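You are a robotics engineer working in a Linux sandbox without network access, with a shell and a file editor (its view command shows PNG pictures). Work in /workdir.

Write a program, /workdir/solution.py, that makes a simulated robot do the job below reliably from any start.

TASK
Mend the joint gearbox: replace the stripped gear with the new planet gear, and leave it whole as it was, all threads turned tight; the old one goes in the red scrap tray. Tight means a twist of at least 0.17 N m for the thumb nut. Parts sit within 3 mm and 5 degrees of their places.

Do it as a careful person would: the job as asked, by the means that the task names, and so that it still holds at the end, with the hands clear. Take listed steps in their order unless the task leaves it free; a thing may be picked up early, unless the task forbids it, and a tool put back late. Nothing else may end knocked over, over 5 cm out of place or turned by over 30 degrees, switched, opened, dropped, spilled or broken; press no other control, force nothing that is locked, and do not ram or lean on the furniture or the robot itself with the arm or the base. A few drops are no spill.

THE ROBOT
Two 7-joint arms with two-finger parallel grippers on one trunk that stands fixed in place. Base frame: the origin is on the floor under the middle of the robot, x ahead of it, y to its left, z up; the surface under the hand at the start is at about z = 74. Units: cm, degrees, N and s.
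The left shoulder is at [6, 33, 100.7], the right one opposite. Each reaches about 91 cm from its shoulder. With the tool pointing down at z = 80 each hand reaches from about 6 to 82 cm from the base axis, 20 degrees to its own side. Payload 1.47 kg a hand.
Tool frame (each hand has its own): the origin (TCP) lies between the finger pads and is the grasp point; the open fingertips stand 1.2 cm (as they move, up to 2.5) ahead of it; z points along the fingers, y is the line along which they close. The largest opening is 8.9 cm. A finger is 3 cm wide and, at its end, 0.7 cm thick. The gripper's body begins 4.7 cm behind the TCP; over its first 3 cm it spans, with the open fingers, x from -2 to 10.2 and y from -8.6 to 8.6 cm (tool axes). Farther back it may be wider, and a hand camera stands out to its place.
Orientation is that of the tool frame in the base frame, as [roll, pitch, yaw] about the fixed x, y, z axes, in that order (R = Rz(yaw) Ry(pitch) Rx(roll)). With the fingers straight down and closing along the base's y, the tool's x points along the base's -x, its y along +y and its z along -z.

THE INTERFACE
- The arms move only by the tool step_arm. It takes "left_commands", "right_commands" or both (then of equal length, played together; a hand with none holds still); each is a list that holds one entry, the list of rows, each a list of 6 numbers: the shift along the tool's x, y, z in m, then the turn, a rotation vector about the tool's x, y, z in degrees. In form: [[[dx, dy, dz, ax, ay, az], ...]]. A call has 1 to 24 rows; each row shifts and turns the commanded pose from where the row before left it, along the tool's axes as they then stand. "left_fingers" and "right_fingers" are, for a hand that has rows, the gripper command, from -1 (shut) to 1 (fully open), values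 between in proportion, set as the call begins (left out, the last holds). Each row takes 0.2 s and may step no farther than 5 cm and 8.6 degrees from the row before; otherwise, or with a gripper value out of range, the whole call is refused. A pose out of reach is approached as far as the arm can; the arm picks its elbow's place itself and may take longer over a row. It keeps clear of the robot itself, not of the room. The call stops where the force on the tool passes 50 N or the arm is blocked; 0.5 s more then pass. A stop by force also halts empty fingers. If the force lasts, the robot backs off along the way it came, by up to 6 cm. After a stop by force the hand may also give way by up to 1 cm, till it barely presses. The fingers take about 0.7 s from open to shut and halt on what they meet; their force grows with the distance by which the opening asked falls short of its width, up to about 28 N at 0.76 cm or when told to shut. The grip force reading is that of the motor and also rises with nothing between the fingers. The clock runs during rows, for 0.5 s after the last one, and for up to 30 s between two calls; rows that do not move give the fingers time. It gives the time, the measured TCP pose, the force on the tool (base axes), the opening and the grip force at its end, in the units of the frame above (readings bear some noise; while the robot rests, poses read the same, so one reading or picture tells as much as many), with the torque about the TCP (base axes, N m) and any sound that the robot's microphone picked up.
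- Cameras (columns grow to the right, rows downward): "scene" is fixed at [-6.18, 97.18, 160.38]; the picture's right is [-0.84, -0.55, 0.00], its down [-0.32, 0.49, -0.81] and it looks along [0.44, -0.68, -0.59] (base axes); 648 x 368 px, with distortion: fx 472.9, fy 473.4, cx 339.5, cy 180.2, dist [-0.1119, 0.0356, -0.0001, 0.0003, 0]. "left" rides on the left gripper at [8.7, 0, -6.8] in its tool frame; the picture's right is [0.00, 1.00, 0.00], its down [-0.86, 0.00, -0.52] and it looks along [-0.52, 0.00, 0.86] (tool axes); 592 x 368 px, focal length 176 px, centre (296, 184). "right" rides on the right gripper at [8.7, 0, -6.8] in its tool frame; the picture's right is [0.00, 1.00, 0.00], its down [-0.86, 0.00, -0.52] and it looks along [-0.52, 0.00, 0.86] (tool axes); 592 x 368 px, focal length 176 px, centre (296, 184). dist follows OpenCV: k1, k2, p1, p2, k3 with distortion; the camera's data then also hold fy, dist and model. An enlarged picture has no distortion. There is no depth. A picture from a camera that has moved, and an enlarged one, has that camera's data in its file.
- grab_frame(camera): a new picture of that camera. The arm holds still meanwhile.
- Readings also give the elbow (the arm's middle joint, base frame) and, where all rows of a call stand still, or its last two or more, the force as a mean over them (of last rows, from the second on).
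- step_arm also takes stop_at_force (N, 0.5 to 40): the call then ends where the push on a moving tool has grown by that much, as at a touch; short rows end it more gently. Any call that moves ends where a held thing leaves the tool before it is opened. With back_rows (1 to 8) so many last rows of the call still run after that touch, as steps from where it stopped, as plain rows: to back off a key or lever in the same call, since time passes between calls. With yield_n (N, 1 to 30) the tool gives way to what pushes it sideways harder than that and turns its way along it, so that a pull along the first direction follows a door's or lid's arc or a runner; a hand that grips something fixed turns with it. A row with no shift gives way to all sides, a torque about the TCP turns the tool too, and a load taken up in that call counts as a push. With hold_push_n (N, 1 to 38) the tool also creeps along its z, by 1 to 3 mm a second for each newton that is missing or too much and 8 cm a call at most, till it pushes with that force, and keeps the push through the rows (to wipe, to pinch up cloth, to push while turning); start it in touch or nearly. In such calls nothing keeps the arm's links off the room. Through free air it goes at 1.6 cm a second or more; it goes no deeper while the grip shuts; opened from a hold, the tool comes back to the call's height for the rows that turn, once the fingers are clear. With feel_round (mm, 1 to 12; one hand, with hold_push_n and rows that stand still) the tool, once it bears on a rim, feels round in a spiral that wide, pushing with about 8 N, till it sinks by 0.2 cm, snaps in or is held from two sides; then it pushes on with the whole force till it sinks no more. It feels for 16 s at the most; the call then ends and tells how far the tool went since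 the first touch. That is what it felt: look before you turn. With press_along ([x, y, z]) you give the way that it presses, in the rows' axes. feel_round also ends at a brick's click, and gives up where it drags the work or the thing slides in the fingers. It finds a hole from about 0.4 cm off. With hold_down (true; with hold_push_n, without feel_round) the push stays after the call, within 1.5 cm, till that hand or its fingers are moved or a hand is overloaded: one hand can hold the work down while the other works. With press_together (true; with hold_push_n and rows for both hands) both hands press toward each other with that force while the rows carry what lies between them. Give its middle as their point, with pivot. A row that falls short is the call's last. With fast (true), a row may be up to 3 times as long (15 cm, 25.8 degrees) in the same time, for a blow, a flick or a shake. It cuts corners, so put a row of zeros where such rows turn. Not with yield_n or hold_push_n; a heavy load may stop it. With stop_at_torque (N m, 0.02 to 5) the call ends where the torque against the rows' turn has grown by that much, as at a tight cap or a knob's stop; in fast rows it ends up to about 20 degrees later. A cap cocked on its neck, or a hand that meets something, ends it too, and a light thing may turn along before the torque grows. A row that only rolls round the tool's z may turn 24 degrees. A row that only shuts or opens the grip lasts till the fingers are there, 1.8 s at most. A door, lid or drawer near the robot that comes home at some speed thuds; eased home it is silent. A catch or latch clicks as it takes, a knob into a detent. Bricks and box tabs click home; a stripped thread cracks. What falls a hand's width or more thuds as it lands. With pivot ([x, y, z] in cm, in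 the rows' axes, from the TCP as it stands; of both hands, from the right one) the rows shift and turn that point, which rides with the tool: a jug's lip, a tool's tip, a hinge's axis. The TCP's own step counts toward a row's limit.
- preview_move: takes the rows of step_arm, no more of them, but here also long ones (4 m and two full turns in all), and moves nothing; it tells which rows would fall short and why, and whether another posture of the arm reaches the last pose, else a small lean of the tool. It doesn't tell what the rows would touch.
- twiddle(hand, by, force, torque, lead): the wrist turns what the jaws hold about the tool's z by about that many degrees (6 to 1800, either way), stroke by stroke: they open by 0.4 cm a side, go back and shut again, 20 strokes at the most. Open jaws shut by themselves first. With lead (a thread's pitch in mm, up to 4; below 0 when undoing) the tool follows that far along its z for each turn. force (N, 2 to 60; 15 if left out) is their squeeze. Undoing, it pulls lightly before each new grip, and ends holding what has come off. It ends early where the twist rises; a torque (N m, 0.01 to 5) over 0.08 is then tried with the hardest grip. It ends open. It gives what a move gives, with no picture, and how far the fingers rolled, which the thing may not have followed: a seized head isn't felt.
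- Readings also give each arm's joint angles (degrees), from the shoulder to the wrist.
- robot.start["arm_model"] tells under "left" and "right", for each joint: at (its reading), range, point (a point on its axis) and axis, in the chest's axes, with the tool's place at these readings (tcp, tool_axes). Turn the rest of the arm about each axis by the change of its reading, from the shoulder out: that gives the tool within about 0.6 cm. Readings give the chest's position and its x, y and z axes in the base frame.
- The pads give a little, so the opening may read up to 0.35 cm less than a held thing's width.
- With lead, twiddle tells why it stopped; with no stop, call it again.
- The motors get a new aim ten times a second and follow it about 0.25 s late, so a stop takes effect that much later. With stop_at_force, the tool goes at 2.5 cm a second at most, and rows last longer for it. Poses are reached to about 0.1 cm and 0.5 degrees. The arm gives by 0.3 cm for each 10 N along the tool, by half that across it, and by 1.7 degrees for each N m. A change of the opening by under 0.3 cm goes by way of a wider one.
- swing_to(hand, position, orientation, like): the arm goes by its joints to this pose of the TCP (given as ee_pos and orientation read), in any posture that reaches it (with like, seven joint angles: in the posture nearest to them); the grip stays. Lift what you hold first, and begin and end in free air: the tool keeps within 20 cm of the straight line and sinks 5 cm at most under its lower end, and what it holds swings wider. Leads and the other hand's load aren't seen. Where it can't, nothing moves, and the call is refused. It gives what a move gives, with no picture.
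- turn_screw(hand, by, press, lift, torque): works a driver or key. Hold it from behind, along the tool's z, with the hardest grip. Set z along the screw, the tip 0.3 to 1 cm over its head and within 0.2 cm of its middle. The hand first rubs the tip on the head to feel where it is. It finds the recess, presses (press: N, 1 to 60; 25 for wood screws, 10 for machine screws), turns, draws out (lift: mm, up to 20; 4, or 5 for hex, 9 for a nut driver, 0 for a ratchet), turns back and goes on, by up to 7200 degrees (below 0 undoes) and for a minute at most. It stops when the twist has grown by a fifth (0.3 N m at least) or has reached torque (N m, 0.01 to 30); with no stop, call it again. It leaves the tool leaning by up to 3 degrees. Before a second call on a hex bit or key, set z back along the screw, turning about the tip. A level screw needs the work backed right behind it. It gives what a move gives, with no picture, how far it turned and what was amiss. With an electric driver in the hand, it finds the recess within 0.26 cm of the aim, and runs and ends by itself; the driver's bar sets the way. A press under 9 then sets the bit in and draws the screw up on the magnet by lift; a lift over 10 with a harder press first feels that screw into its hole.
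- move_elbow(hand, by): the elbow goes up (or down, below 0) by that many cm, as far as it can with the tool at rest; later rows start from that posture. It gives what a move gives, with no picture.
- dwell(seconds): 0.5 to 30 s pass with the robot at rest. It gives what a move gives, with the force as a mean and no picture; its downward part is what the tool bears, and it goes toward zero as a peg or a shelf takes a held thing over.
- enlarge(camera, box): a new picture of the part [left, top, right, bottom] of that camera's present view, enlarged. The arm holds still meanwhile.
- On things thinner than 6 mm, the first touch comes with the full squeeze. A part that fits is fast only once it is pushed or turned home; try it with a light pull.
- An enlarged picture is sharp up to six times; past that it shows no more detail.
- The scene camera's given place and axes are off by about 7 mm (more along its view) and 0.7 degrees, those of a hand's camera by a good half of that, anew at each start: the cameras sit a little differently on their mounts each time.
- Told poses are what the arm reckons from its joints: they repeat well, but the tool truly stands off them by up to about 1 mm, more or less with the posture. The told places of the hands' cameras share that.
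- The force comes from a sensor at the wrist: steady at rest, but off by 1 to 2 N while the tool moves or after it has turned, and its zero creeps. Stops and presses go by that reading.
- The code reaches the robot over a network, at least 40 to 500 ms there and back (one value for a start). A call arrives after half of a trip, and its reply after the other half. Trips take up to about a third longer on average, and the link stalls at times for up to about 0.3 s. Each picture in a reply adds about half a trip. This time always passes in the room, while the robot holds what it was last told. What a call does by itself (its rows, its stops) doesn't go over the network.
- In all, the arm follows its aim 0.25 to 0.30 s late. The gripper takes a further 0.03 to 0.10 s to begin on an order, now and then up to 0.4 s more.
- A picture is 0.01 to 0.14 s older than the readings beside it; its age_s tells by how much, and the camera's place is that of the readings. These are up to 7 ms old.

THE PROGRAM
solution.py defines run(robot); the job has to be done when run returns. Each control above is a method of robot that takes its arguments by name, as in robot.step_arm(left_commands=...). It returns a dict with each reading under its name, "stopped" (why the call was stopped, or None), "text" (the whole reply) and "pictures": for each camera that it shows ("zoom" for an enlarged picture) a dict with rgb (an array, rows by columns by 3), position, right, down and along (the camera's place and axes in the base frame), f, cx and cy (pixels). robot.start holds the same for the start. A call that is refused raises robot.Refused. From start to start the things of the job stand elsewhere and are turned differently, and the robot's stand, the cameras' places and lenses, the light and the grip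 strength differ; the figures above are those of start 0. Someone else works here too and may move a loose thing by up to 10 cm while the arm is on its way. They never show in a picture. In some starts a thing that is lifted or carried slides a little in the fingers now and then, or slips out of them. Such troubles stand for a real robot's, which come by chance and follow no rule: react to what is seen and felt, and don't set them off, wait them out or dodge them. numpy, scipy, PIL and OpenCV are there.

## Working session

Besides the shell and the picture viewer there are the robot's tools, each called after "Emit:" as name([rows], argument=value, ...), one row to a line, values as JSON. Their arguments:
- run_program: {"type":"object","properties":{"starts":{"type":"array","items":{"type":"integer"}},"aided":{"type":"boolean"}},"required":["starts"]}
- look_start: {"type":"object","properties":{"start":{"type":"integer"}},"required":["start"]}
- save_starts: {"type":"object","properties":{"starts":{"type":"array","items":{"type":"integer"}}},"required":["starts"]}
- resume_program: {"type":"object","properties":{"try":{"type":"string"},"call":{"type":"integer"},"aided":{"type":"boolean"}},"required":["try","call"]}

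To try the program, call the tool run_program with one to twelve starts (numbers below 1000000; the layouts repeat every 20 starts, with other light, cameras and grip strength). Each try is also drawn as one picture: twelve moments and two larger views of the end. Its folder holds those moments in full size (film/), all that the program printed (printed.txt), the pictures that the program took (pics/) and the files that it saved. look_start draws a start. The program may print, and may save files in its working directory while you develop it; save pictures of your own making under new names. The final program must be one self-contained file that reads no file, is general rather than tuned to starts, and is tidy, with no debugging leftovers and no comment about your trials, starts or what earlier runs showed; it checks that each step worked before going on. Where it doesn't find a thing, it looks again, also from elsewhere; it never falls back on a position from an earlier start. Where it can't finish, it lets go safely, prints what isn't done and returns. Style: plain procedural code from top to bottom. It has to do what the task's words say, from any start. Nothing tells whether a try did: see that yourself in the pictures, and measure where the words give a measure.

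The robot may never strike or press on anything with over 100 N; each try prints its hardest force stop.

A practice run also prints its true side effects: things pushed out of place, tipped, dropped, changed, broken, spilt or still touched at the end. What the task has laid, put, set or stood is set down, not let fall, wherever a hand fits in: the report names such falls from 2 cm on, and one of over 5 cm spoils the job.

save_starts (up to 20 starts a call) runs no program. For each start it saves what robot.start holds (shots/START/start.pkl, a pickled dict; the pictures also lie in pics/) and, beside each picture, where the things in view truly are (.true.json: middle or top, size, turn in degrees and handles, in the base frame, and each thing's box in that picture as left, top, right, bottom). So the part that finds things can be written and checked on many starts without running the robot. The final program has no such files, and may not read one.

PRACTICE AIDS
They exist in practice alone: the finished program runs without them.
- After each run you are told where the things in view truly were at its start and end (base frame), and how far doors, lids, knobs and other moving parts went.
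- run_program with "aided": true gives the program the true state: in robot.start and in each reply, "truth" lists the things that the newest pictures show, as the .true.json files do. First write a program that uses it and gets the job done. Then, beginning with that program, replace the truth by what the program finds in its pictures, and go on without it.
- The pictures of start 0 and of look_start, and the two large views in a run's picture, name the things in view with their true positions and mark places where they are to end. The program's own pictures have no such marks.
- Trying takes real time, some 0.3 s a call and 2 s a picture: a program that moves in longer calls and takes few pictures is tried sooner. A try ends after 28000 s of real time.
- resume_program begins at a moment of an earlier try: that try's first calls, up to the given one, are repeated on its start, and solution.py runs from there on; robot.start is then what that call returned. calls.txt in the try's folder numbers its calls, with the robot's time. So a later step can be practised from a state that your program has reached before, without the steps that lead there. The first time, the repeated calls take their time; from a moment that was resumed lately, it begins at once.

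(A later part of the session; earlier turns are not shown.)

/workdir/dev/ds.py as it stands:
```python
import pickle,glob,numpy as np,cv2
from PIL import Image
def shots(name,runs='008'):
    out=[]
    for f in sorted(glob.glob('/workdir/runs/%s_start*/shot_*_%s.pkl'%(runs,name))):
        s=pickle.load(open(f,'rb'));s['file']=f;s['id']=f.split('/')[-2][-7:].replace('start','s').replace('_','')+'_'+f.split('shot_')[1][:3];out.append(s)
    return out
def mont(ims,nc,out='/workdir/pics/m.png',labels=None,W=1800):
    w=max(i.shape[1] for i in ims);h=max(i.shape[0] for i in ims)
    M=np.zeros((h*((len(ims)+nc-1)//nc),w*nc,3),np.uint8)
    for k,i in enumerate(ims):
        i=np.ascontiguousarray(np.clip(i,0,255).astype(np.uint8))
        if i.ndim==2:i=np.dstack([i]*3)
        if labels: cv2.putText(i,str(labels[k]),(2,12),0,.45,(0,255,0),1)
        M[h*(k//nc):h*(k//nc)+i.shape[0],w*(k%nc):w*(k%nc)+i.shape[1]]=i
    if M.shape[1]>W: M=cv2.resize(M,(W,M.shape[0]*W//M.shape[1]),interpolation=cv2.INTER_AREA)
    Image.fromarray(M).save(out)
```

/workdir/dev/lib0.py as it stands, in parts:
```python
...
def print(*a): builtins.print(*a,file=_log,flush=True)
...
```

View /workdir/pics/m.png

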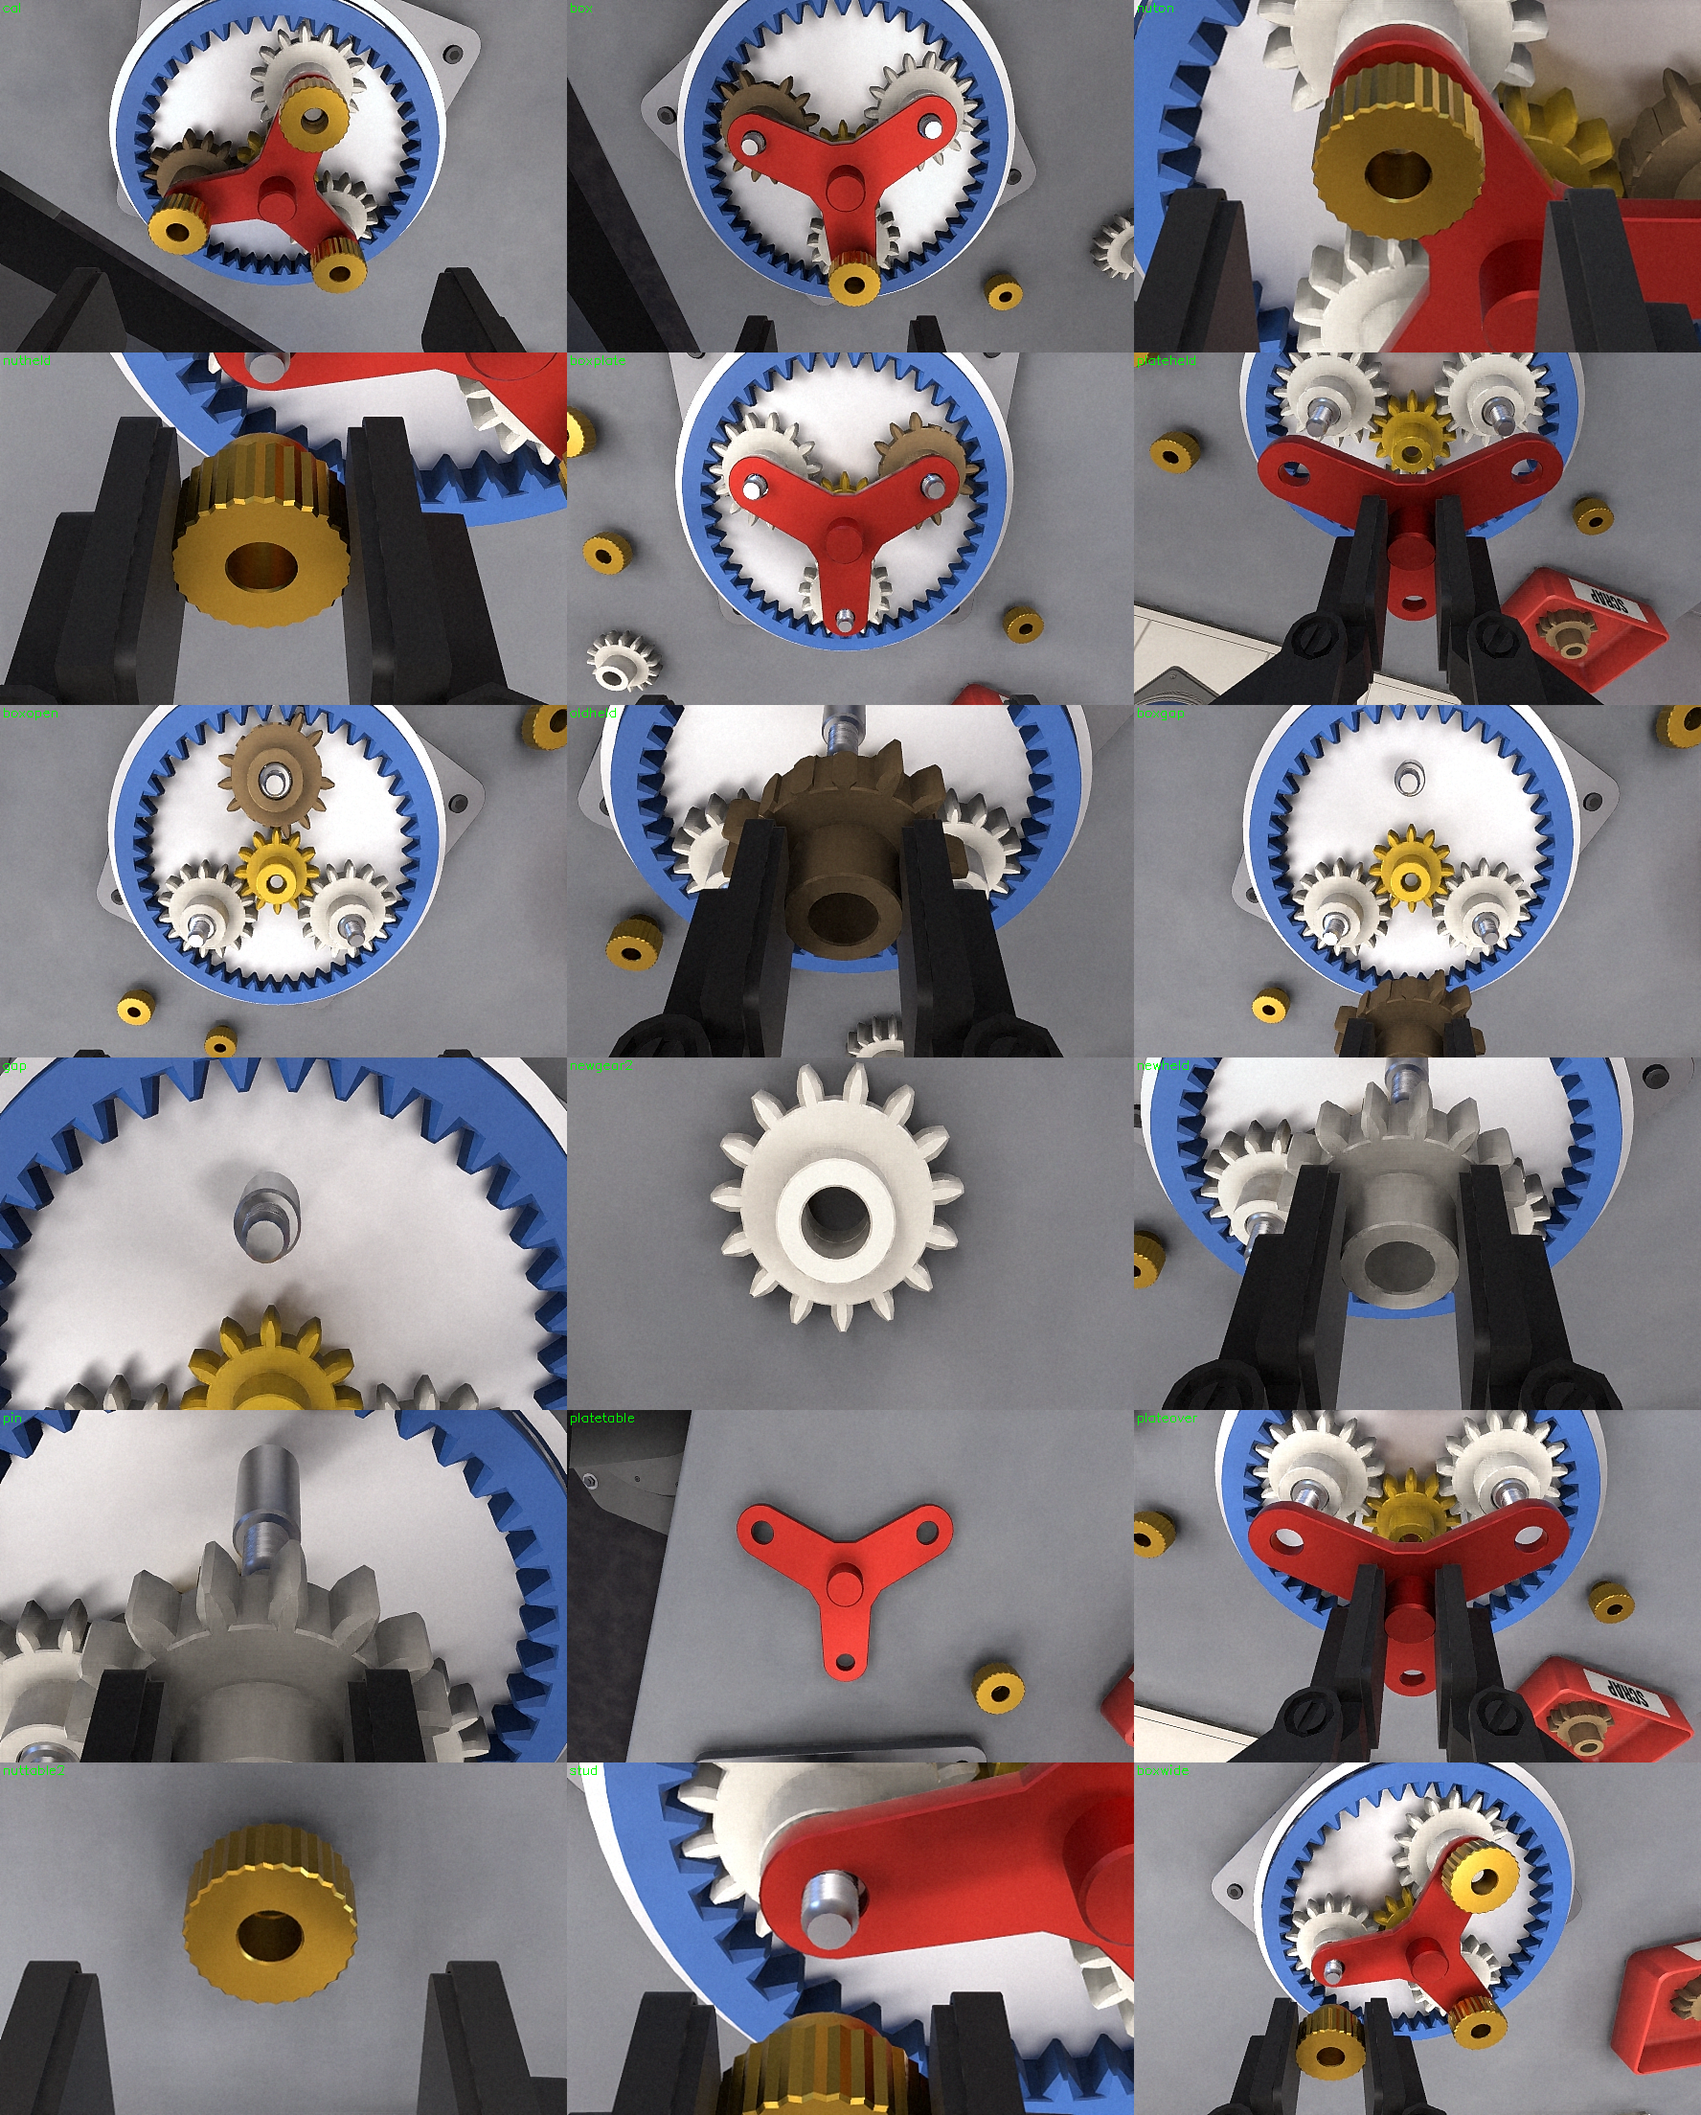

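```bash
cd /workdir/dev && cat > vis.py <<'E'
import cv2
import numpy as np
from scipy import ndimage, optimize
from scipy.spatial.transform import Rotation
TABLE=74.
def turn(v): return Rotation.from_rotvec(v,degrees=True).as_matrix()
def heading(a):
    a=np.radians(a); return np.stack([np.cos(a),np.sin(a),np.zeros_like(a)],-1)
def wrap(a,p=360): return (a+p/2)%p-p/2
def make_view(pic,mount=np.zeros(6)):
    axes=np.column_stack([pic['right'],pic['down'],pic['along']])
    return dict(pic=pic,img=pic['rgb'].astype(np.float32),eye=np.array(pic['position'])+axes@mount[:3],axes=axes@turn(mount[3:]),f=pic['f'],mid=np.array([pic['cx'],pic['cy']]))
def project(view,pts):
    d=(pts-view['eye'])@view['axes']
    return view['mid']+view['f']*d[...,:2]/np.maximum(d[...,2:],.1)
def sample(view,pts,img=None):
    uv=project(view,pts).astype(np.float32)
    return cv2.remap(view['img'] if img is None else img,uv[...,0],uv[...,1],cv2.INTER_LINEAR,borderValue=(np.nan,)*3)
def grid(c,half,cell):
    s=np.arange(-half,half+cell/2,cell)
    x,y=np.meshgrid(s,s,indexing='ij')
    return np.array(c)+np.stack([x,y,0*x],-1)
E
python -c "
from ds import *;from vis import *
S=shots('survey')
mont([np.nan_to_num(sample(make_view(s['pic']),grid([45,-5,74],45,.2)))[50:400][::-1,::-1] for s in S],4,labels=[s['id'] for s in S])
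print(S[0]['pic']['position'],S[0]['pic']['right'],S[0]['pic']['cx'],S[0]['pic']['cy'],S[0]['pic']['f'])
for t in S[0]['truth']: print(t)
s=shots('cal')[0]['pic'];print({k:v for k,v in s.items() if k!='rgb'})
"
```

```text
[ 29.34  -5.98 119.8 ] [5.e-04 1.e+00 5.e-04] 296.0 184.0 175.6
{'name': 'joint motor', 'centre': [36.5, -3.5, 78.2], 'size': [16.8, 16.8, 8.4], 'yaw': -81.0, 'tilt': 0, 'foot_top_z': [74.0, 82.4]}
{'name': 'ring gear', 'centre': [36.5, -3.5, 78.9], 'size': [15.0, 15.0, 1.2], 'yaw': 9.0, 'tilt': 0, 'foot_top_z': [78.3, 79.5]}
{'name': 'sun gear', 'centre': [36.5, -3.5, 79.6], 'size': [4.1, 4.1, 2.6], 'yaw': -81.0, 'tilt': 0, 'foot_top_z': [78.3, 80.9]}
{'name': 'planet gear', 'centre': [40.5, -2.9, 79.6], 'size': [4.9, 5.0, 2.6], 'yaw': 9.0, 'tilt': 0, 'foot_top_z': [78.3, 80.9]}
{'name': 'planet gear', 'centre': [50.7, -22.7, 75.3], 'size': [4.9, 5.0, 2.6], 'yaw': -2.0, 'tilt': 0, 'foot_top_z': [74.0, 76.6]}
{'name': 'planet gear', 'centre': [35.0, -7.3, 79.6], 'size': [4.9, 5.0, 2.6], 'yaw': -111.0, 'tilt': 0, 'foot_top_z': [78.3, 80.9]}
{'name': 'keeper plate', 'centre': [37.5, -3.3, 81.9], 'size': [9.2, 8.2, 1.9], 'yaw': -81.0, 'tilt': 0, 'foot_top_z': [80.9, 82.8]}
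{'name': 'thumb nut', 'centre': [40.5, -2.9, 82.4], 'size': [2.4, 2.4, 1.8], 'yaw': -81.0, 'tilt': 0, 'foot_top_z': [81.5, 83.3]}
{'name': 'thumb nut', 'centre': [34.0, -0.3, 82.4], 'size': [2.4, 2.4, 1.8], 'yaw': -81.0, 'tilt': 0, 'foot_top_z': [81.5, 83.3]}
{'name': 'thumb nut', 'centre': [35.0, -7.2, 82.4], 'size': [2.4, 2.4, 1.8], 'yaw': -81.0, 'tilt': 0, 'foot_top_z': [81.5, 83.3]}
{'name': 'stripped gear', 'centre': [34.0, -0.4, 79.6], 'size': [4.7, 5.0, 2.6], 'yaw': 129.0, 'tilt': 0, 'foot_top_z': [78.3, 80.9]}
{'name': 'red scrap tray', 'top': [46.5, 15.5, 74.4], 'size': [11.2, 9.2], 'yaw': -90.0}
{'name': 'scrap tray', 'centre': [46.5, 15.5, 75.5], 'size': [12.0, 10.0, 3.0], 'yaw': -90.0, 'tilt': 0, 'foot_top_z': [74.0, 77.0]}
{'position': array([ 30.89,  -3.52, 107.83]), 'right': array([ 9.e-04,  1.e+00, -1.e-04]), 'down': array([ 8.555e-01, -8.000e-04,  5.177e-01]), 'along': array([ 5.177e-01, -5.000e-04, -8.555e-01]), 'f': 587.5, 'cx': 296.0, 'cy': 398.1, 'age_s': 0.024}
```

View /workdir/pics/m.png

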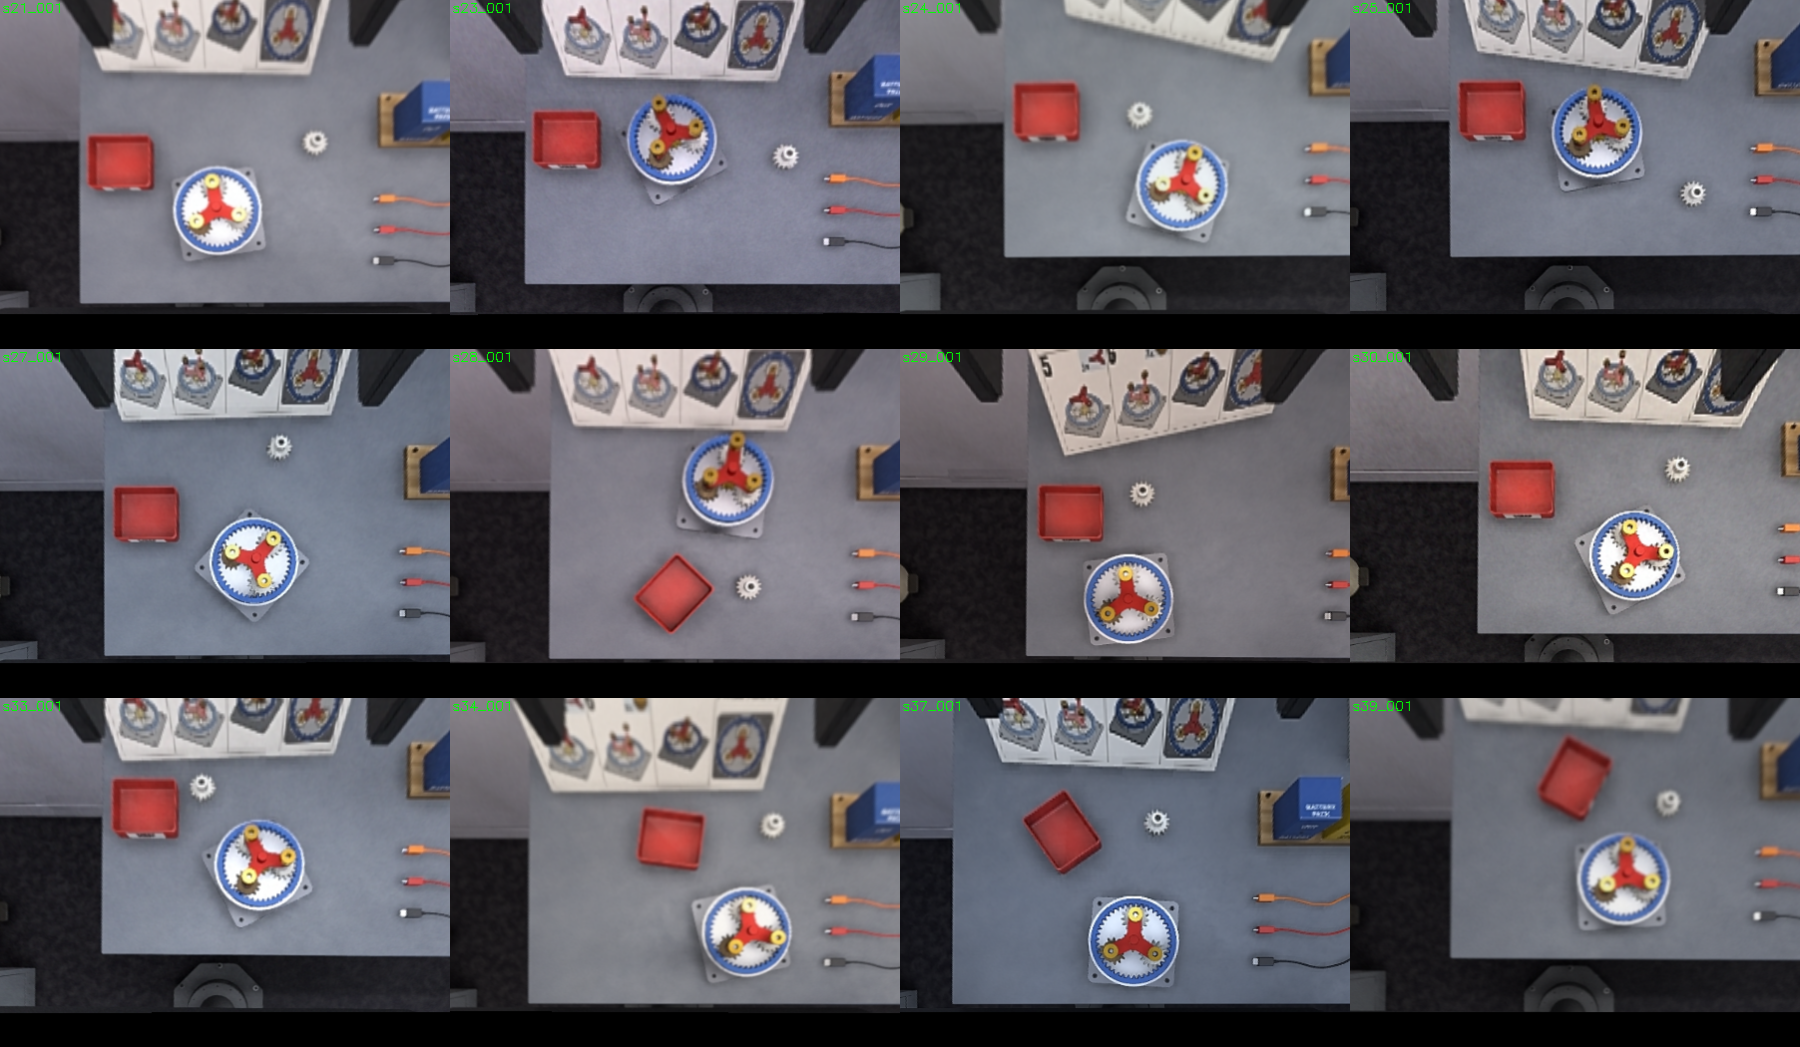

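```bash
cd /workdir/dev && cat > colstat.py <<'E'
from ds import *;from vis import *
import collections
out=collections.defaultdict(list)
for s0 in shots('survey')+shots('survey','007'):
    d=s0['file'].rsplit('/',1)[0]
    v=make_view(s0['pic']);t=sample(v,grid([42,-8,74],18,.3)).reshape(-1,3);tab=np.nanmedian(t,0);gain=tab.mean()/tab
    row={}
    for f in sorted(glob.glob(d+'/shot_*_cal.pkl')+glob.glob(d+'/shot_*_boxopen.pkl')):
        s=pickle.load(open(f,'rb'));v=make_view(s['pic'])
        for t in s['truth']:
            for nm,r,z in [('ring gear',7,79.5),('thumb nut',.8,83.3),('stripped gear',1.55,79.4),('sun gear',1.2,79.4),('planet gear',1.55,79.4)]:
                if t['name']==nm and t['centre'][2]>78 and (nm in('ring gear','thumb nut') or 'open' in f):
                    p=np.r_[t['centre'][:2],z]+r*heading(np.arange(0,360,10.))
                    c=np.nanmedian(sample(v,p[None])[0],0)
                    row.setdefault(nm,[]).append(cv2.cvtColor((c*gain/255).astype(np.float32)[None,None],cv2.COLOR_RGB2HSV)[0,0]*[1,100,100])
    print(d[-7:],tab.round(),*['%s %s %s'%(k[:5],np.min(x,0).round().astype(int),np.max(x,0).round().astype(int) if len(x)>2 else '') for k,x in row.items()])
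E
python colstat.py
```

```text
start21 [137. 138. 149.] ring  [216  51  62] [220  57  69] thumb [36 10 42] [248  78 103] sun g [44 73 71]  plane [40 12 72]  strip [33 42 51] 
start23 [132. 133. 153.] ring  [217  45  59] [219  56  67] thumb [34 44 42] [ 56  79 103] sun g [47 70 58]  plane [41 14 67]  strip [34 44 50] 
start24 [138. 142. 150.] ring  [216  50  66] [218  55  81] thumb [38 40 47] [ 57  77 102] sun g [44 72 71]  plane [41 12 77]  strip [34 43 52] 
start25 [121. 124. 139.] ring  [216  49  67] [219  55  77] thumb [31 22 48] [ 61  77 106] sun g [44 74 85]  plane [44 13 90]  strip [34 44 60] 
start27 [119. 126. 144.] ring  [216  49  59] [219  54  70] thumb [27 44 37] [66 77 99] sun g [43 72 63]  plane [43 12 63]  strip [34 43 43] 
start28 [132. 126. 137.] ring  [215  52  54] [219  57  67] thumb [35 41 44] [63 78 99] sun g [44 67 76]  plane [50 10 79]  strip [35 40 47] 
start29 [118. 110. 116.] ring  [216  54  63] [219  58  74] thumb [42 23 39] [ 77  77 104] sun g [46 73 73]  plane [64  9 82]  strip [36 40 50] 
start30 [134. 130. 136.] ring  [216  49  57] [220  54  77] thumb [37 16 46] [244  76  96] sun g [48 72 77]  plane [49 11 79]  strip [36 44 56] 
start33 [129. 134. 149.] ring  [215  52  61] [218  55  75] thumb [40 44 48] [ 56  77 106]
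start34 [132. 129. 136.] ring  [215  50  56] [218  56  69] thumb [41 45 44] [ 57  76 100] sun g [45 70 71]  plane [52 10 79]  strip [36 41 48] 
start37 [103. 110. 128.] ring  [209  45  48] [219  55  66] thumb [23 58 31] [74 78 76] sun g [44 68 65]  plane [45 12 65]  strip [35 43 53] 
start39 [113. 116. 126.] ring  [212  49  50] [220  53  61] thumb [39 39 45] [51 77 99]
_start0 [126. 129. 142.] ring  [215  50  45] [222  60  61] thumb [39 44 27] [ 57  79 105] sun g [ 3 79 66]  plane [ 3 61 65]  strip [10 62 46] 
_start1 [121. 122. 134.] ring  [213  51  51] [220  57  65] thumb [40 49 35] [ 59  78 104]
start10 [156. 158. 179.] ring  [216  52  66] [219  55  79] thumb [38 51 53] [ 59  74 105]
start14 [136. 129. 138.] ring  [216  52  53] [218  56  68] thumb [41 44 45] [62 78 97]
start17 [127. 129. 139.] ring  [217  53  61] [219  56  69] thumb [40 42 41] [ 59  78 104]
_start2 [152. 156. 175.] ring  [217  49  58] [219  55  74] thumb [13 46 41] [ 56  77 106]
_start3 [133. 135. 144.] ring  [216  48  47] [221  57  59] thumb [30 52 37] [50 78 94]
_start4 [127. 119. 130.] ring  [216  51  59] [219  57  66] thumb [23 29 38] [ 72  78 105]
_start5 [147. 147. 165.] ring  [216  24  61] [235  54  70] thumb [33  1 42] [293  77 104]
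_start7 [107. 103. 111.] ring  [217  51  55] [219  59  59] thumb [36 54 29] [51 81 95]
_start8 [140. 131. 136.] ring  [215  52  50] [219  60  66] thumb [41 47 34] [58 80 94]
_start9 [125. 124. 137.] ring  [216  53  57] [219  57  67] thumb [40 41 37] [ 57  79 102]
```

```bash
cd /workdir/dev && python -c "
from ds import *;from vis import *
ims=[];L=[]
for s in shots('cal','007')+shots('cal'):
    if not any(k in s['file'] for k in ['start5/','start21/','start37/','start24/']): continue
    v=make_view(s['pic'])
    for t in s['truth']:
        if t['name']=='thumb nut': ims.append(np.nan_to_num(sample(v,grid(np.r_[t['centre'][:2],83.3],2.2,.03))));L.append(s['id'])
mont(ims,12,labels=L)
"
```

```text
(no output)
```

View /workdir/pics/m.png

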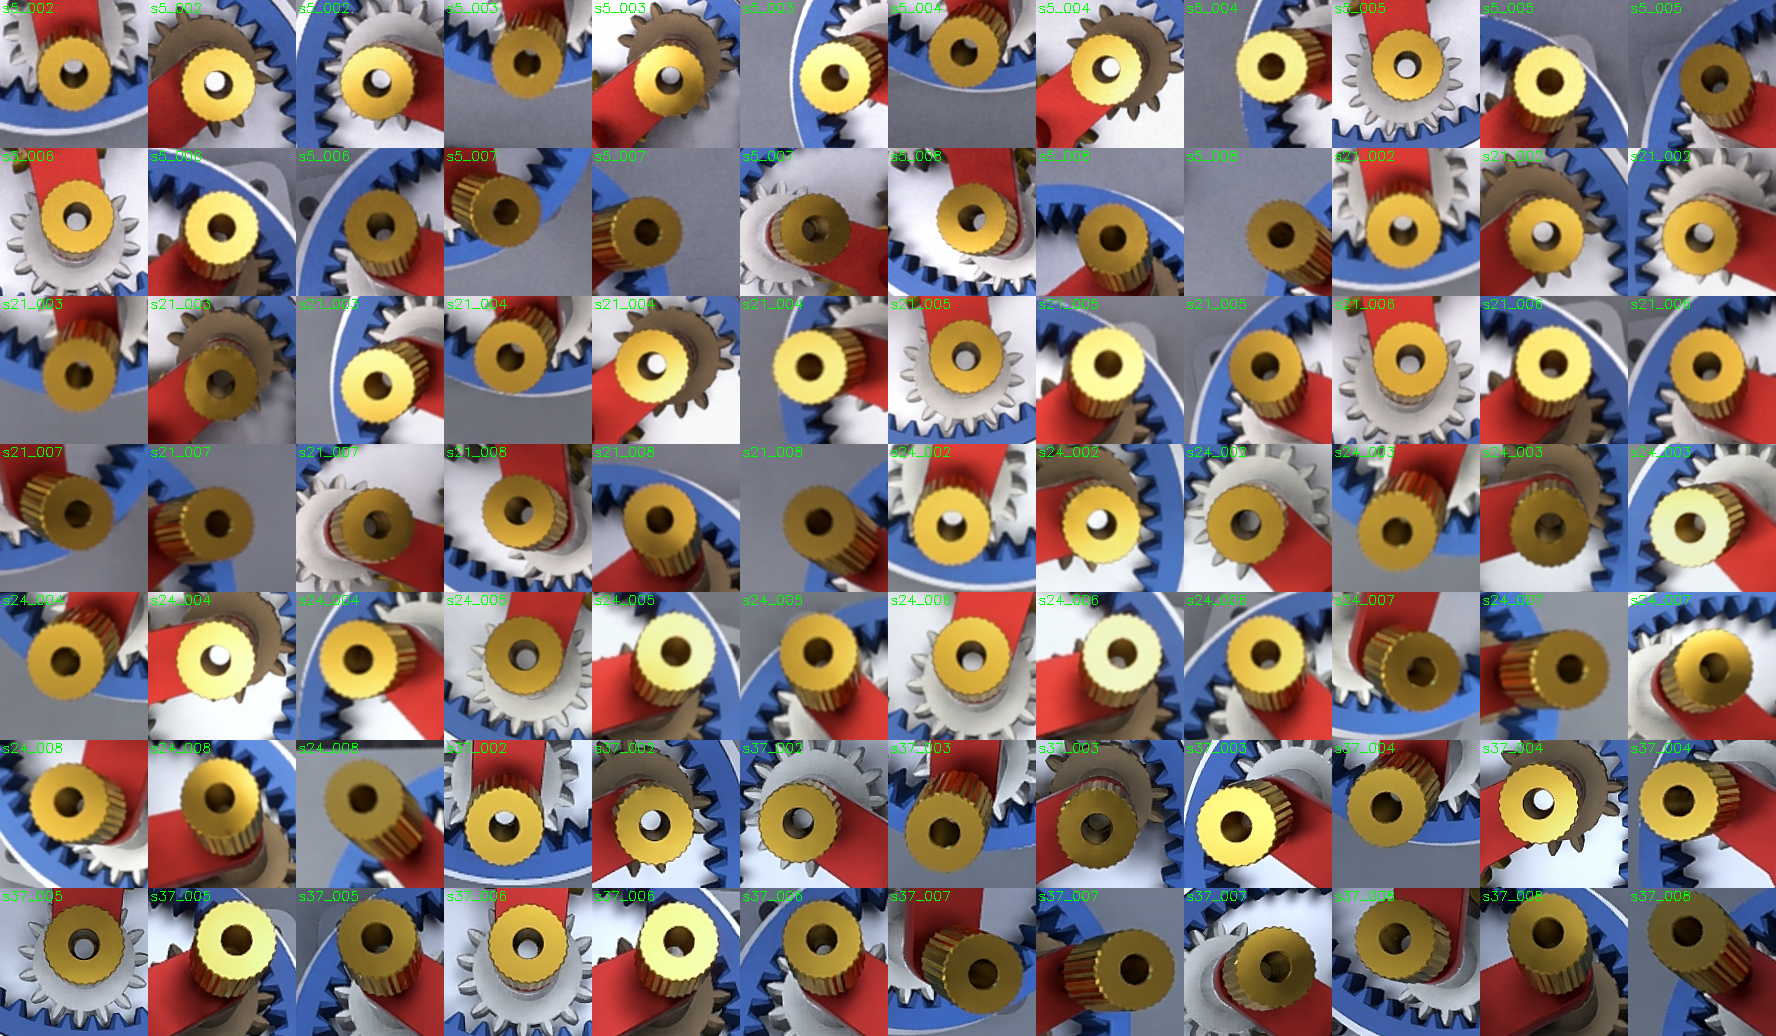

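```bash
cd /workdir/dev && cat >> vis.py <<'E'

def circle(r,z,n=48,at=(0,0),hole=False,low=None):
    d=heading(np.arange(n)*360/n)
    return np.column_stack([r*d+[*at,z],-d if hole else d,np.full(n,z if low is None else low)])
def placed(view,model,pos,rot):
    """pos (...,3)"""
    pts=model[:,:3].copy();nrm=model[:,3:6]
    eye=(view['eye']-pos)@rot
    wall=((eye-pts)*nrm).sum(1)>0
    pts[wall,2]=model[wall,6]
    return pts,nrm
def step_of(a,b,tint):
    d=a-b
    return np.nan_to_num(np.linalg.norm(d,axis=-1) if tint is None else d@np.array(tint,np.float32))
def search(view,model,pos,half,cell,yaws=(0,),tint=None,cap=30):
    best=(-1e9,)
    G=grid(pos,half,cell).reshape(-1,1,3)
    for yaw in yaws:
        rot=turn([0,0,yaw])
        pts,nrm=placed(view,model,pos,rot)
        P=G+pts@rot.T;n=nrm@rot.T*cell;t=np.cross(n,[0,0,1])
        across=step_of(sample(view,P-n),sample(view,P+n),tint)
        along=abs(step_of(sample(view,P-t),sample(view,P+t),tint))
        sc=((across-along)/(abs(across)+along+cap)).mean(1)
        if sc.max()>best[0]: best=(sc.max(),G[sc.argmax(),0],yaw)
    return best
def edge_hits(view,model,pos,rot,reach,tint=None):
    pts,nrm=placed(view,model,pos,rot)
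    px=np.linalg.norm(pos-view['eye'])/view['f']
    n=int(reach/px*2)+6
    s=np.arange(-n,n+1)*px/2
    line=pos+(pts[:,None]+s[:,None]*nrm[:,None])@rot.T
    prof=ndimage.gaussian_filter1d(sample(view,line),2,axis=1)
    g=step_of(prof[:,:-2],prof[:,2:],tint)
    s=s[1:-1]
    peak=(g[:,1:-1]>=g[:,:-2])&(g[:,1:-1]>g[:,2:])&(g[:,:-2]>0)&(g[:,2:]>0)&(g[:,1:-1]>2)
    k=1+np.argmax(peak*g[:,1:-1]/(1+(s[1:-1]/reach*2)**2),1)
    i=np.arange(len(k));a,b,c=g[i,k-1],g[i,k],g[i,k+1]
    ok=peak[i,k-1]
    off=s[k]+px/4*(c-a)/np.maximum(2*b-a-c,1e-6)
    uv=project(view,pos+(pts+off[:,None]*nrm)@rot.T)
    rays=np.column_stack([(uv-view['mid'])/view['f'],np.ones(len(uv))])
    return pts[ok],nrm[ok],rays[ok]
def misfit(view,hits,pos,rot):
    pts,nrm,rays=hits
    eye=(view['eye']-pos)@rot;d=rays@view['axes'].T@rot
    X=eye+d*((pts[:,2]-eye[2])/d[:,2])[:,None]
    return ((X-pts)*nrm).sum(1)
def fit(view,model,pos,rot,free,reach,tint=None):
    """free: prior spread of x,y,z (cm), and turns (deg)"""
    free=np.array(free,float);on=free>0;x=np.zeros(on.sum())
    def moved(x):
        d=np.zeros(6);d[on]=x*free[on]
        return pos+d[:3],turn(d[3:])@rot
    tol=max(.02,.7*np.linalg.norm(pos-view['eye'])/view['f'])
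    for r in (reach,reach/2,reach/3,2*tol):
        hits=edge_hits(view,model,*moved(x),max(r,2*tol),tint)
        x=optimize.least_squares(lambda x:np.r_[misfit(view,hits,*moved(x))/tol,x],x,loss='soft_l1' if r==reach else 'cauchy').x
    return *moved(x),(abs(misfit(view,hits,*moved(x)))<1.5*tol).sum()/len(model)
BLUE=(-1,0,1);RED=(1,-1,0)
RING=circle(7.5,0,120)
NUT=np.vstack([circle(.47,1.8,40,hole=True),circle(1.17,1.8,47)])
I3=np.eye(3);XY=(5,5,0,0,0,0)
E
cat > cal.py <<'E'
from ds import *;from vis import *
import sys,time
np.set_printoptions(precision=3,suppress=True,linewidth=170)
RING=circle(7.5,0,120)
def box_in(v,c,a):
    sc,p,_=search(v,RING,np.r_[c[:2],79.5],1.6,.2,tint=BLUE)
    p,_,q=fit(v,RING,p,I3,XY,.3,BLUE)
    out=[(RING,p,q,BLUE)]
    for k in range(3):
        sc,n,_=search(v,NUT,np.r_[p[:2],81.5]+4.05*heading(a+120.*k),.7,.07)
        n,_,q=fit(v,NUT,n,I3,XY,.15)
        out.append((NUT,n,q,None))
    return out
def calibrate(S,c,a,extra=False):
    V=[make_view(s['pic']) for s in S]
    obs=[]
    for i,v in enumerate(V):
        for k,(m,p,q,t) in enumerate(box_in(v,c,a)):
            if q>.3: obs.append((i,k,edge_hits(v,m,p,I3,.3 if k==0 else .08,t)))
    def place(x,k): return np.r_[x[6:8],79.5] if k==0 else np.r_[x[8:10],81.5+x[11]*extra]+(4.05+x[12]*extra)*heading(x[10]+120.*(k-1))
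    def res(x):
        W=[make_view(v['pic'],x[:6]) for v in V]
        for w in W: w['f']*=1+x[13]*(extra>1)
        return np.concatenate([misfit(W[i],h,place(x,k),I3)-extra*(x[14] if k==0 else np.where(np.linalg.norm(h[0][:,:2],axis=1)<.6,x[15],x[16])) for i,k,h in obs]+[x[11:]*1e-3])/.03
    x=np.r_[np.zeros(6),c[:2],c[:2],a,np.zeros(6)]
    x=optimize.least_squares(res,x,loss='soft_l1').x
    W=[make_view(v['pic'],x[:6]) for v in V]
    obs=[(i,k,edge_hits(w,RING if k==0 else NUT,place(x,k),I3,.15,BLUE if k==0 else None)) for i,w in enumerate(W) for k in range(4)]
    x=optimize.least_squares(res,x,loss='soft_l1').x
    W=[make_view(v['pic'],x[:6]) for v in V]
    E=np.array([[np.r_[(p-place(x,k))[:2],q] for k,(m,p,q,t) in enumerate(box_in(w,c,a))] for w in W])
    return x,E
if __name__=='__main__':
  M={}
  for d in sorted(glob.glob('/workdir/runs/008_start*')):
    S=[pickle.load(open(f,'rb')) for f in sorted(glob.glob(d+'/shot_*_cal.pkl'))]
    t=[t for t in S[0]['truth'] if t['name']=='joint motor'][0]
    t0=time.time()
    x,E=calibrate(S,np.array(t['centre']),t['yaw']+90,extra=int(sys.argv[1]))
    print(d[-2:],x[:6],x[6:8]-x[8:10],x[8:10]-t['centre'][:2],round(x[10]-t['yaw']-90,1),x[11:],'err',abs(E[...,:2]).max().round(3),E[...,:2].std().round(3),'q',E[...,2].min(0),round(time.time()-t0))
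    M[d]=x
  pickle.dump(M,open('mounts.pkl','wb'))
E
python cal.py 1; python cal.py 2
```

```text
21 [ 0.01  -0.163 -0.955 -0.243  0.126  0.404] [-0.009  0.071] [0.058 0.044] -0.4 [ 0.039  0.008 -0.     0.005  0.025 -0.012] err 0.082 0.029 q [0.842 0.759 0.77  0.816] 5
23 [-0.208  0.292  0.299 -0.204 -0.102 -0.02 ] [ 0.009 -0.001] [0.011 0.001] 0.3 [ 0.08  -0.012 -0.    -0.022  0.023 -0.016] err 0.058 0.028 q [0.525 0.793 0.851 0.862] 3
24 [ 0.009 -0.336  0.006 -0.219  0.518  0.638] [-0.    -0.001] [-0.033  0.028] -0.0 [ 0.094 -0.005 -0.    -0.012  0.027 -0.014] err 0.072 0.033 q [0.825 0.747 0.713 0.782] 2
25 [-0.305 -0.174  0.214 -0.083 -0.076  0.502] [ 0.007 -0.   ] [ 0.092 -0.065] -0.2 [ 0.071 -0.001  0.    -0.011  0.02  -0.015] err 0.067 0.026 q [0.75  0.816 0.828 0.805] 2
27 [ 0.237  0.3   -0.396 -0.17   0.092  0.165] [-0.     0.007] [-0.006  0.038] -0.1 [ 0.075 -0.002 -0.    -0.014  0.018 -0.014] err 0.054 0.027 q [0.783 0.816 0.839 0.92 ] 3
28 [-0.332  0.024  0.654 -0.429  0.285  0.04 ] [ 0.008 -0.005] [-0.04  -0.096] 0.3 [ 0.067 -0.006 -0.    -0.021  0.026 -0.013] err 0.051 0.025 q [0.633 0.77  0.793 0.816] 3
29 [-0.018  0.295  0.126 -0.023  0.347 -0.346] [-0.001  0.007] [-0.013 -0.03 ] 0.5 [ 0.074  0.002  0.    -0.006  0.018 -0.014] err 0.066 0.025 q [0.758 0.828 0.816 0.885] 2
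30 [ 0.278  0.185  0.279 -0.462  0.083  0.   ] [-0.005  0.006] [ 0.014 -0.033] 0.2 [ 0.093 -0.001 -0.    -0.005  0.015 -0.018] err 0.079 0.032 q [0.75  0.839 0.908 0.897] 2
33 [ 0.129  0.121  0.063  0.151  0.228 -0.334] [0.002 0.004] [-0.083  0.032] 0.4 [ 0.083  0.004  0.    -0.001  0.021 -0.014] err 0.067 0.029 q [0.758 0.77  0.851 0.874] 2
34 [ 0.278  0.052 -0.417 -0.188  0.018 -0.166] [-0.006 -0.006] [-0.036 -0.015] 0.5 [ 0.092  0.008  0.     0.005  0.027 -0.011] err 0.075 0.03 q [0.75  0.793 0.793 0.793] 2
37 [ 0.306 -0.543  0.169 -0.158  0.071  0.14 ] [-0.012 -0.001] [-0.051  0.026] 0.1 [ 0.075 -0.005 -0.    -0.016  0.017 -0.016] err 0.063 0.029 q [0.783 0.805 0.828 0.943] 3
39 [ 0.158  0.103  0.862 -0.335  0.161 -0.092] [-0.002 -0.008] [ 0.016 -0.041] -0.5 [ 0.065  0.003 -0.    -0.019  0.028 -0.013] err 0.057 0.024 q [0.675 0.782 0.747 0.747] 3
21 [ 0.005 -0.209 -0.881 -0.224  0.148  0.412] [-1.997 -0.13 ] [0.059 0.044] -0.4 [-0.031  0.005 -0.    -0.04   0.013 -0.006] err 2.097 0.659 q [0.458 0.77  0.759 0.782] 4
23 [-0.208  0.292  0.299 -0.204 -0.102 -0.02 ] [ 0.009 -0.001] [0.011 0.001] 0.3 [ 0.04  -0.006 -0.    -0.011  0.011 -0.008] err 0.058 0.028 q [0.525 0.793 0.851 0.862] 3
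24 [ 0.009 -0.336  0.006 -0.219  0.518  0.638] [-0.    -0.001] [-0.033  0.028] -0.0 [ 0.047 -0.003  0.    -0.006  0.014 -0.007] err 0.072 0.033 q [0.825 0.747 0.713 0.782] 2
25 [-0.305 -0.174  0.214 -0.083 -0.076  0.502] [ 0.007 -0.   ] [ 0.092 -0.065] -0.2 [ 0.035 -0.     0.    -0.005  0.01  -0.007] err 0.067 0.026 q [0.75  0.816 0.828 0.805] 3
27 [ 0.237  0.3   -0.396 -0.17   0.092  0.165] [-0.     0.007] [-0.006  0.038] -0.1 [ 0.037 -0.001  0.    -0.007  0.009 -0.007] err 0.054 0.027 q [0.783 0.816 0.839 0.92 ] 2
28 [-0.332  0.024  0.654 -0.429  0.285  0.04 ] [ 0.008 -0.005] [-0.04  -0.096] 0.3 [ 0.033 -0.003 -0.    -0.011  0.013 -0.007] err 0.051 0.025 q [0.633 0.77  0.793 0.816] 2
29 [-0.018  0.295  0.126 -0.023  0.347 -0.346] [-0.001  0.007] [-0.013 -0.03 ] 0.5 [ 0.037  0.001  0.    -0.003  0.009 -0.007] err 0.066 0.025 q [0.758 0.828 0.816 0.885] 2
30 [ 0.278  0.185  0.279 -0.462  0.083  0.   ] [-0.005  0.006] [ 0.014 -0.033] 0.2 [ 0.046 -0.001  0.    -0.002  0.007 -0.009] err 0.079 0.032 q [0.75  0.839 0.908 0.897] 2
33 [ 0.129  0.121  0.063  0.151  0.228 -0.334] [0.002 0.004] [-0.083  0.032] 0.4 [ 0.041  0.002 -0.    -0.001  0.01  -0.007] err 0.067 0.029 q [0.758 0.77  0.851 0.874] 2
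34 [ 0.278  0.052 -0.417 -0.188  0.018 -0.166] [-0.006 -0.006] [-0.036 -0.015] 0.5 [ 0.046  0.004 -0.     0.002  0.014 -0.006] err 0.075 0.03 q [0.75  0.793 0.793 0.793] 2
37 [ 0.306 -0.543  0.169 -0.158  0.071  0.14 ] [-0.012 -0.001] [-0.051  0.026] 0.1 [ 0.038 -0.002  0.    -0.008  0.008 -0.008] err 0.063 0.029 q [0.783 0.805 0.828 0.943] 2
39 [ 0.158  0.103  0.862 -0.335  0.161 -0.092] [-0.002 -0.008] [ 0.016 -0.041] -0.5 [ 0.033  0.002 -0.    -0.009  0.014 -0.006] err 0.057 0.024 q [0.675 0.782 0.747 0.747] 2
```

```bash
cd /workdir/dev && python cal.py 1 >/dev/null; cat > t.py <<'E'
from cal import *
EE=[]
for d in sorted(glob.glob('/workdir/runs/008_start*'))[1:9]:
    S=[pickle.load(open(f,'rb')) for f in sorted(glob.glob(d+'/shot_*_cal.pkl'))]
    t=[t for t in S[0]['truth'] if t['name']=='joint motor'][0]
    x,E=calibrate(S,np.array(t['centre']),t['yaw']+90,extra=1)
    EE.append(E[...,:2].reshape(7,8))
print((np.mean(EE,0)*100).round(1));print((np.std(EE,0)*100).round(1));print((EE[0]*100).round(1))
E
python t.py; grep -n "" ../runs/008_start24/log.txt | grep -v "   T" | sed -n 1,16p | cut -c1-200
```

```text
[[-1.8 -0.   3.6 -0.2  2.   1.   2.3 -1.5]
 [-0.7  0.2  3.6 -1.7  2.   0.4  2.9 -4.2]
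 [ 0.1  1.4  4.4 -2.2  1.3 -1.1  1.7 -4.6]
 [ 1.1 -1.  -0.9  0.6 -5.4  2.2 -4.2 -2. ]
 [ 1.6 -0.5 -1.8  0.8 -4.4  1.4 -4.1 -0.8]
 [ 0.4  0.7  1.8  3.4 -0.8  4.8 -1.2  3.4]
 [-0.6 -0.2 -1.6 -3.8 -5.1 -2.  -4.5 -4.8]]
[[0.5 1.  0.6 1.1 1.  1.3 1.2 1.5]
 [1.2 1.1 1.  1.4 1.1 1.  0.6 1.1]
 [0.7 1.  1.1 0.9 1.3 0.9 1.2 1. ]
 [1.2 0.7 1.4 1.9 1.1 0.9 1.5 0.6]
 [1.2 0.8 1.1 1.8 1.1 0.9 1.4 1.4]
 [0.9 1.1 1.  1.1 1.  0.7 1.2 1.5]
 [1.  1.2 0.6 0.9 1.4 1.4 0.8 1.9]]
[[-1.4 -1.1  4.1 -0.   1.5  0.8  4.3 -2.2]
 [-1.5 -0.2  2.3 -0.2  0.3  1.2  2.9 -4.5]
 [ 0.4  3.6  5.2 -0.7  1.5 -1.   3.5 -4. ]
 [ 3.2 -0.8 -2.7  0.9 -5.8  0.8 -3.6 -3.2]
 [ 3.5 -1.3 -1.   0.8 -3.7 -0.3 -3.  -3.3]
 [ 0.4  1.3  1.2  4.2 -1.   4.9 -1.   3.5]
 [-2.3  1.2 -2.3 -2.  -5.7 -1.2 -5.8 -4.3]]
1:[ 32.  44. 110.] 2.6 [32.02, 43.9, 109.95] [-179.7, 0.1, -180.0] F [-0.5, 0.3, -0.1] M [-0.05, -0.07, 0.0] w 8.89 0.0 j 44.9 -164.8
2:[ 38.  -6. 113.]0 4.8 [38.0, -5.97, 112.99] [-180.0, 0.0, -179.9] F [-0.2, 0.0, -0.1] M [0.01, -0.05, -0.01] w 8.89 0.1 j 87.8 -131.7
4:[ 44.186 -14.714 101.   ]0 7.0 [44.22, -14.77, 100.99] [-180.0, 0.0, -179.9] F [-0.1, -0.1, 0.1] M [0.02, -0.03, 0.01] w 8.89 0.2 j 83.0 -142.6
6:[ 44.186 -10.714  91.   ]0 8.5 [44.2, -10.75, 90.99] [-180.0, 0.0, -180.0] F [0.1, -0.1, 0.2] M [0.03, 0.01, 0.01] w 8.89 0.0 j 86.2 -148.0
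8:[ 37.186 -17.714  91.   ]-90 11.8 [37.19, -17.69, 91.0] [179.8, -0.2, 89.7] F [-0.2, 0.9, 0.7] M [-0.13, -0.03, 0.0] w 8.89 0.0 j 64.7 -49.0
10:[ 38.186 -14.714  91.   ]-180 15.1 [38.23, -14.68, 90.99] [179.9, 0.1, -0.1] F [-0.5, 1.3, 0.7] M [-0.2, -0.07, -0.02] w 8.89 0.0 j 52.7 35.9
12:[ 41.186 -14.714  99.   ]-180 16.6 [41.19, -14.65, 99.07] [179.9, 0.1, -0.1] F [-0.3, 1.3, 0.5] M [-0.19, -0.05, -0.02] w 8.89 0.1 j 51.6 33.1
14:[ 41.186 -14.714  89.   ]-270 19.9 [41.27, -14.73, 89.04] [179.9, -0.1, -90.2] F [-0.3, 1.2, 0.5] M [-0.17, -0.04, -0.02] w 8.89 0.0 j 39.5 119.3
16:[ 41.186 -14.714  89.   ]-135 24.2 [41.22, -14.67, 89.04] [179.8, -0.1, 45.1] F [-0.3, 1.1, 0.7] M [-0.16, -0.05, -0.02] w 8.89 0.1 j 51.9 -13.7
19:[ 45.068 -15.841  88.   ]-135 25.6 [45.05, -15.87, 88.01] [179.8, 0.0, 45.1] F [-0.3, 1.3, 0.7] M [-0.2, -0.05, -0.03] w 3.37 0.0 j 50.3 -20.4
20:roll 170 27.9 [45.09, -15.81, 88.06] [179.9, -0.1, -125.6] F [-0.2, 0.7, 0.5] M [-0.09, -0.03, 0.0] w 3.37 0.0 j 43.2 149.7
22:[ 45.068 -15.841  84.4  ]55 29.6 [45.07, -15.83, 84.43] [179.9, -0.1, -125.5] F [-0.2, 0.7, 0.6] M [-0.11, -0.04, -0.02] w 3.37 0.2 j 42.8 148.1
23:grip 30.8 [45.04, -15.8, 84.45] [179.9, -0.1, -125.4] F [-1.3, 1.6, 1.0] M [-0.1, -0.01, 0.01] w 2.4 28.1 j 42.8 148.1
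24:roll -300 34.0 [45.02, -15.76, 84.56] [179.8, -0.2, 175.0] F [-2.6, 2.2, 0.7] M [0.01, -0.01, -0.01] w 2.4 27.4 j 29.0 -151.9
25:roll 300 37.9 [45.07, -15.82, 84.62] [179.9, 0.1, -125.5] F [-0.3, 0.7, 0.6] M [-0.11, -0.05, -0.01] w 3.37 0.1 j 32.4 148.7
26:grip 39.0 [45.05, -15.79, 84.63] [179.9, 0.1, -125.5] F [-0.9, 1.2, 0.7] M [-0.08, -0.03, 0.0] w 2.4 27.8 j 32.4 148.7
```

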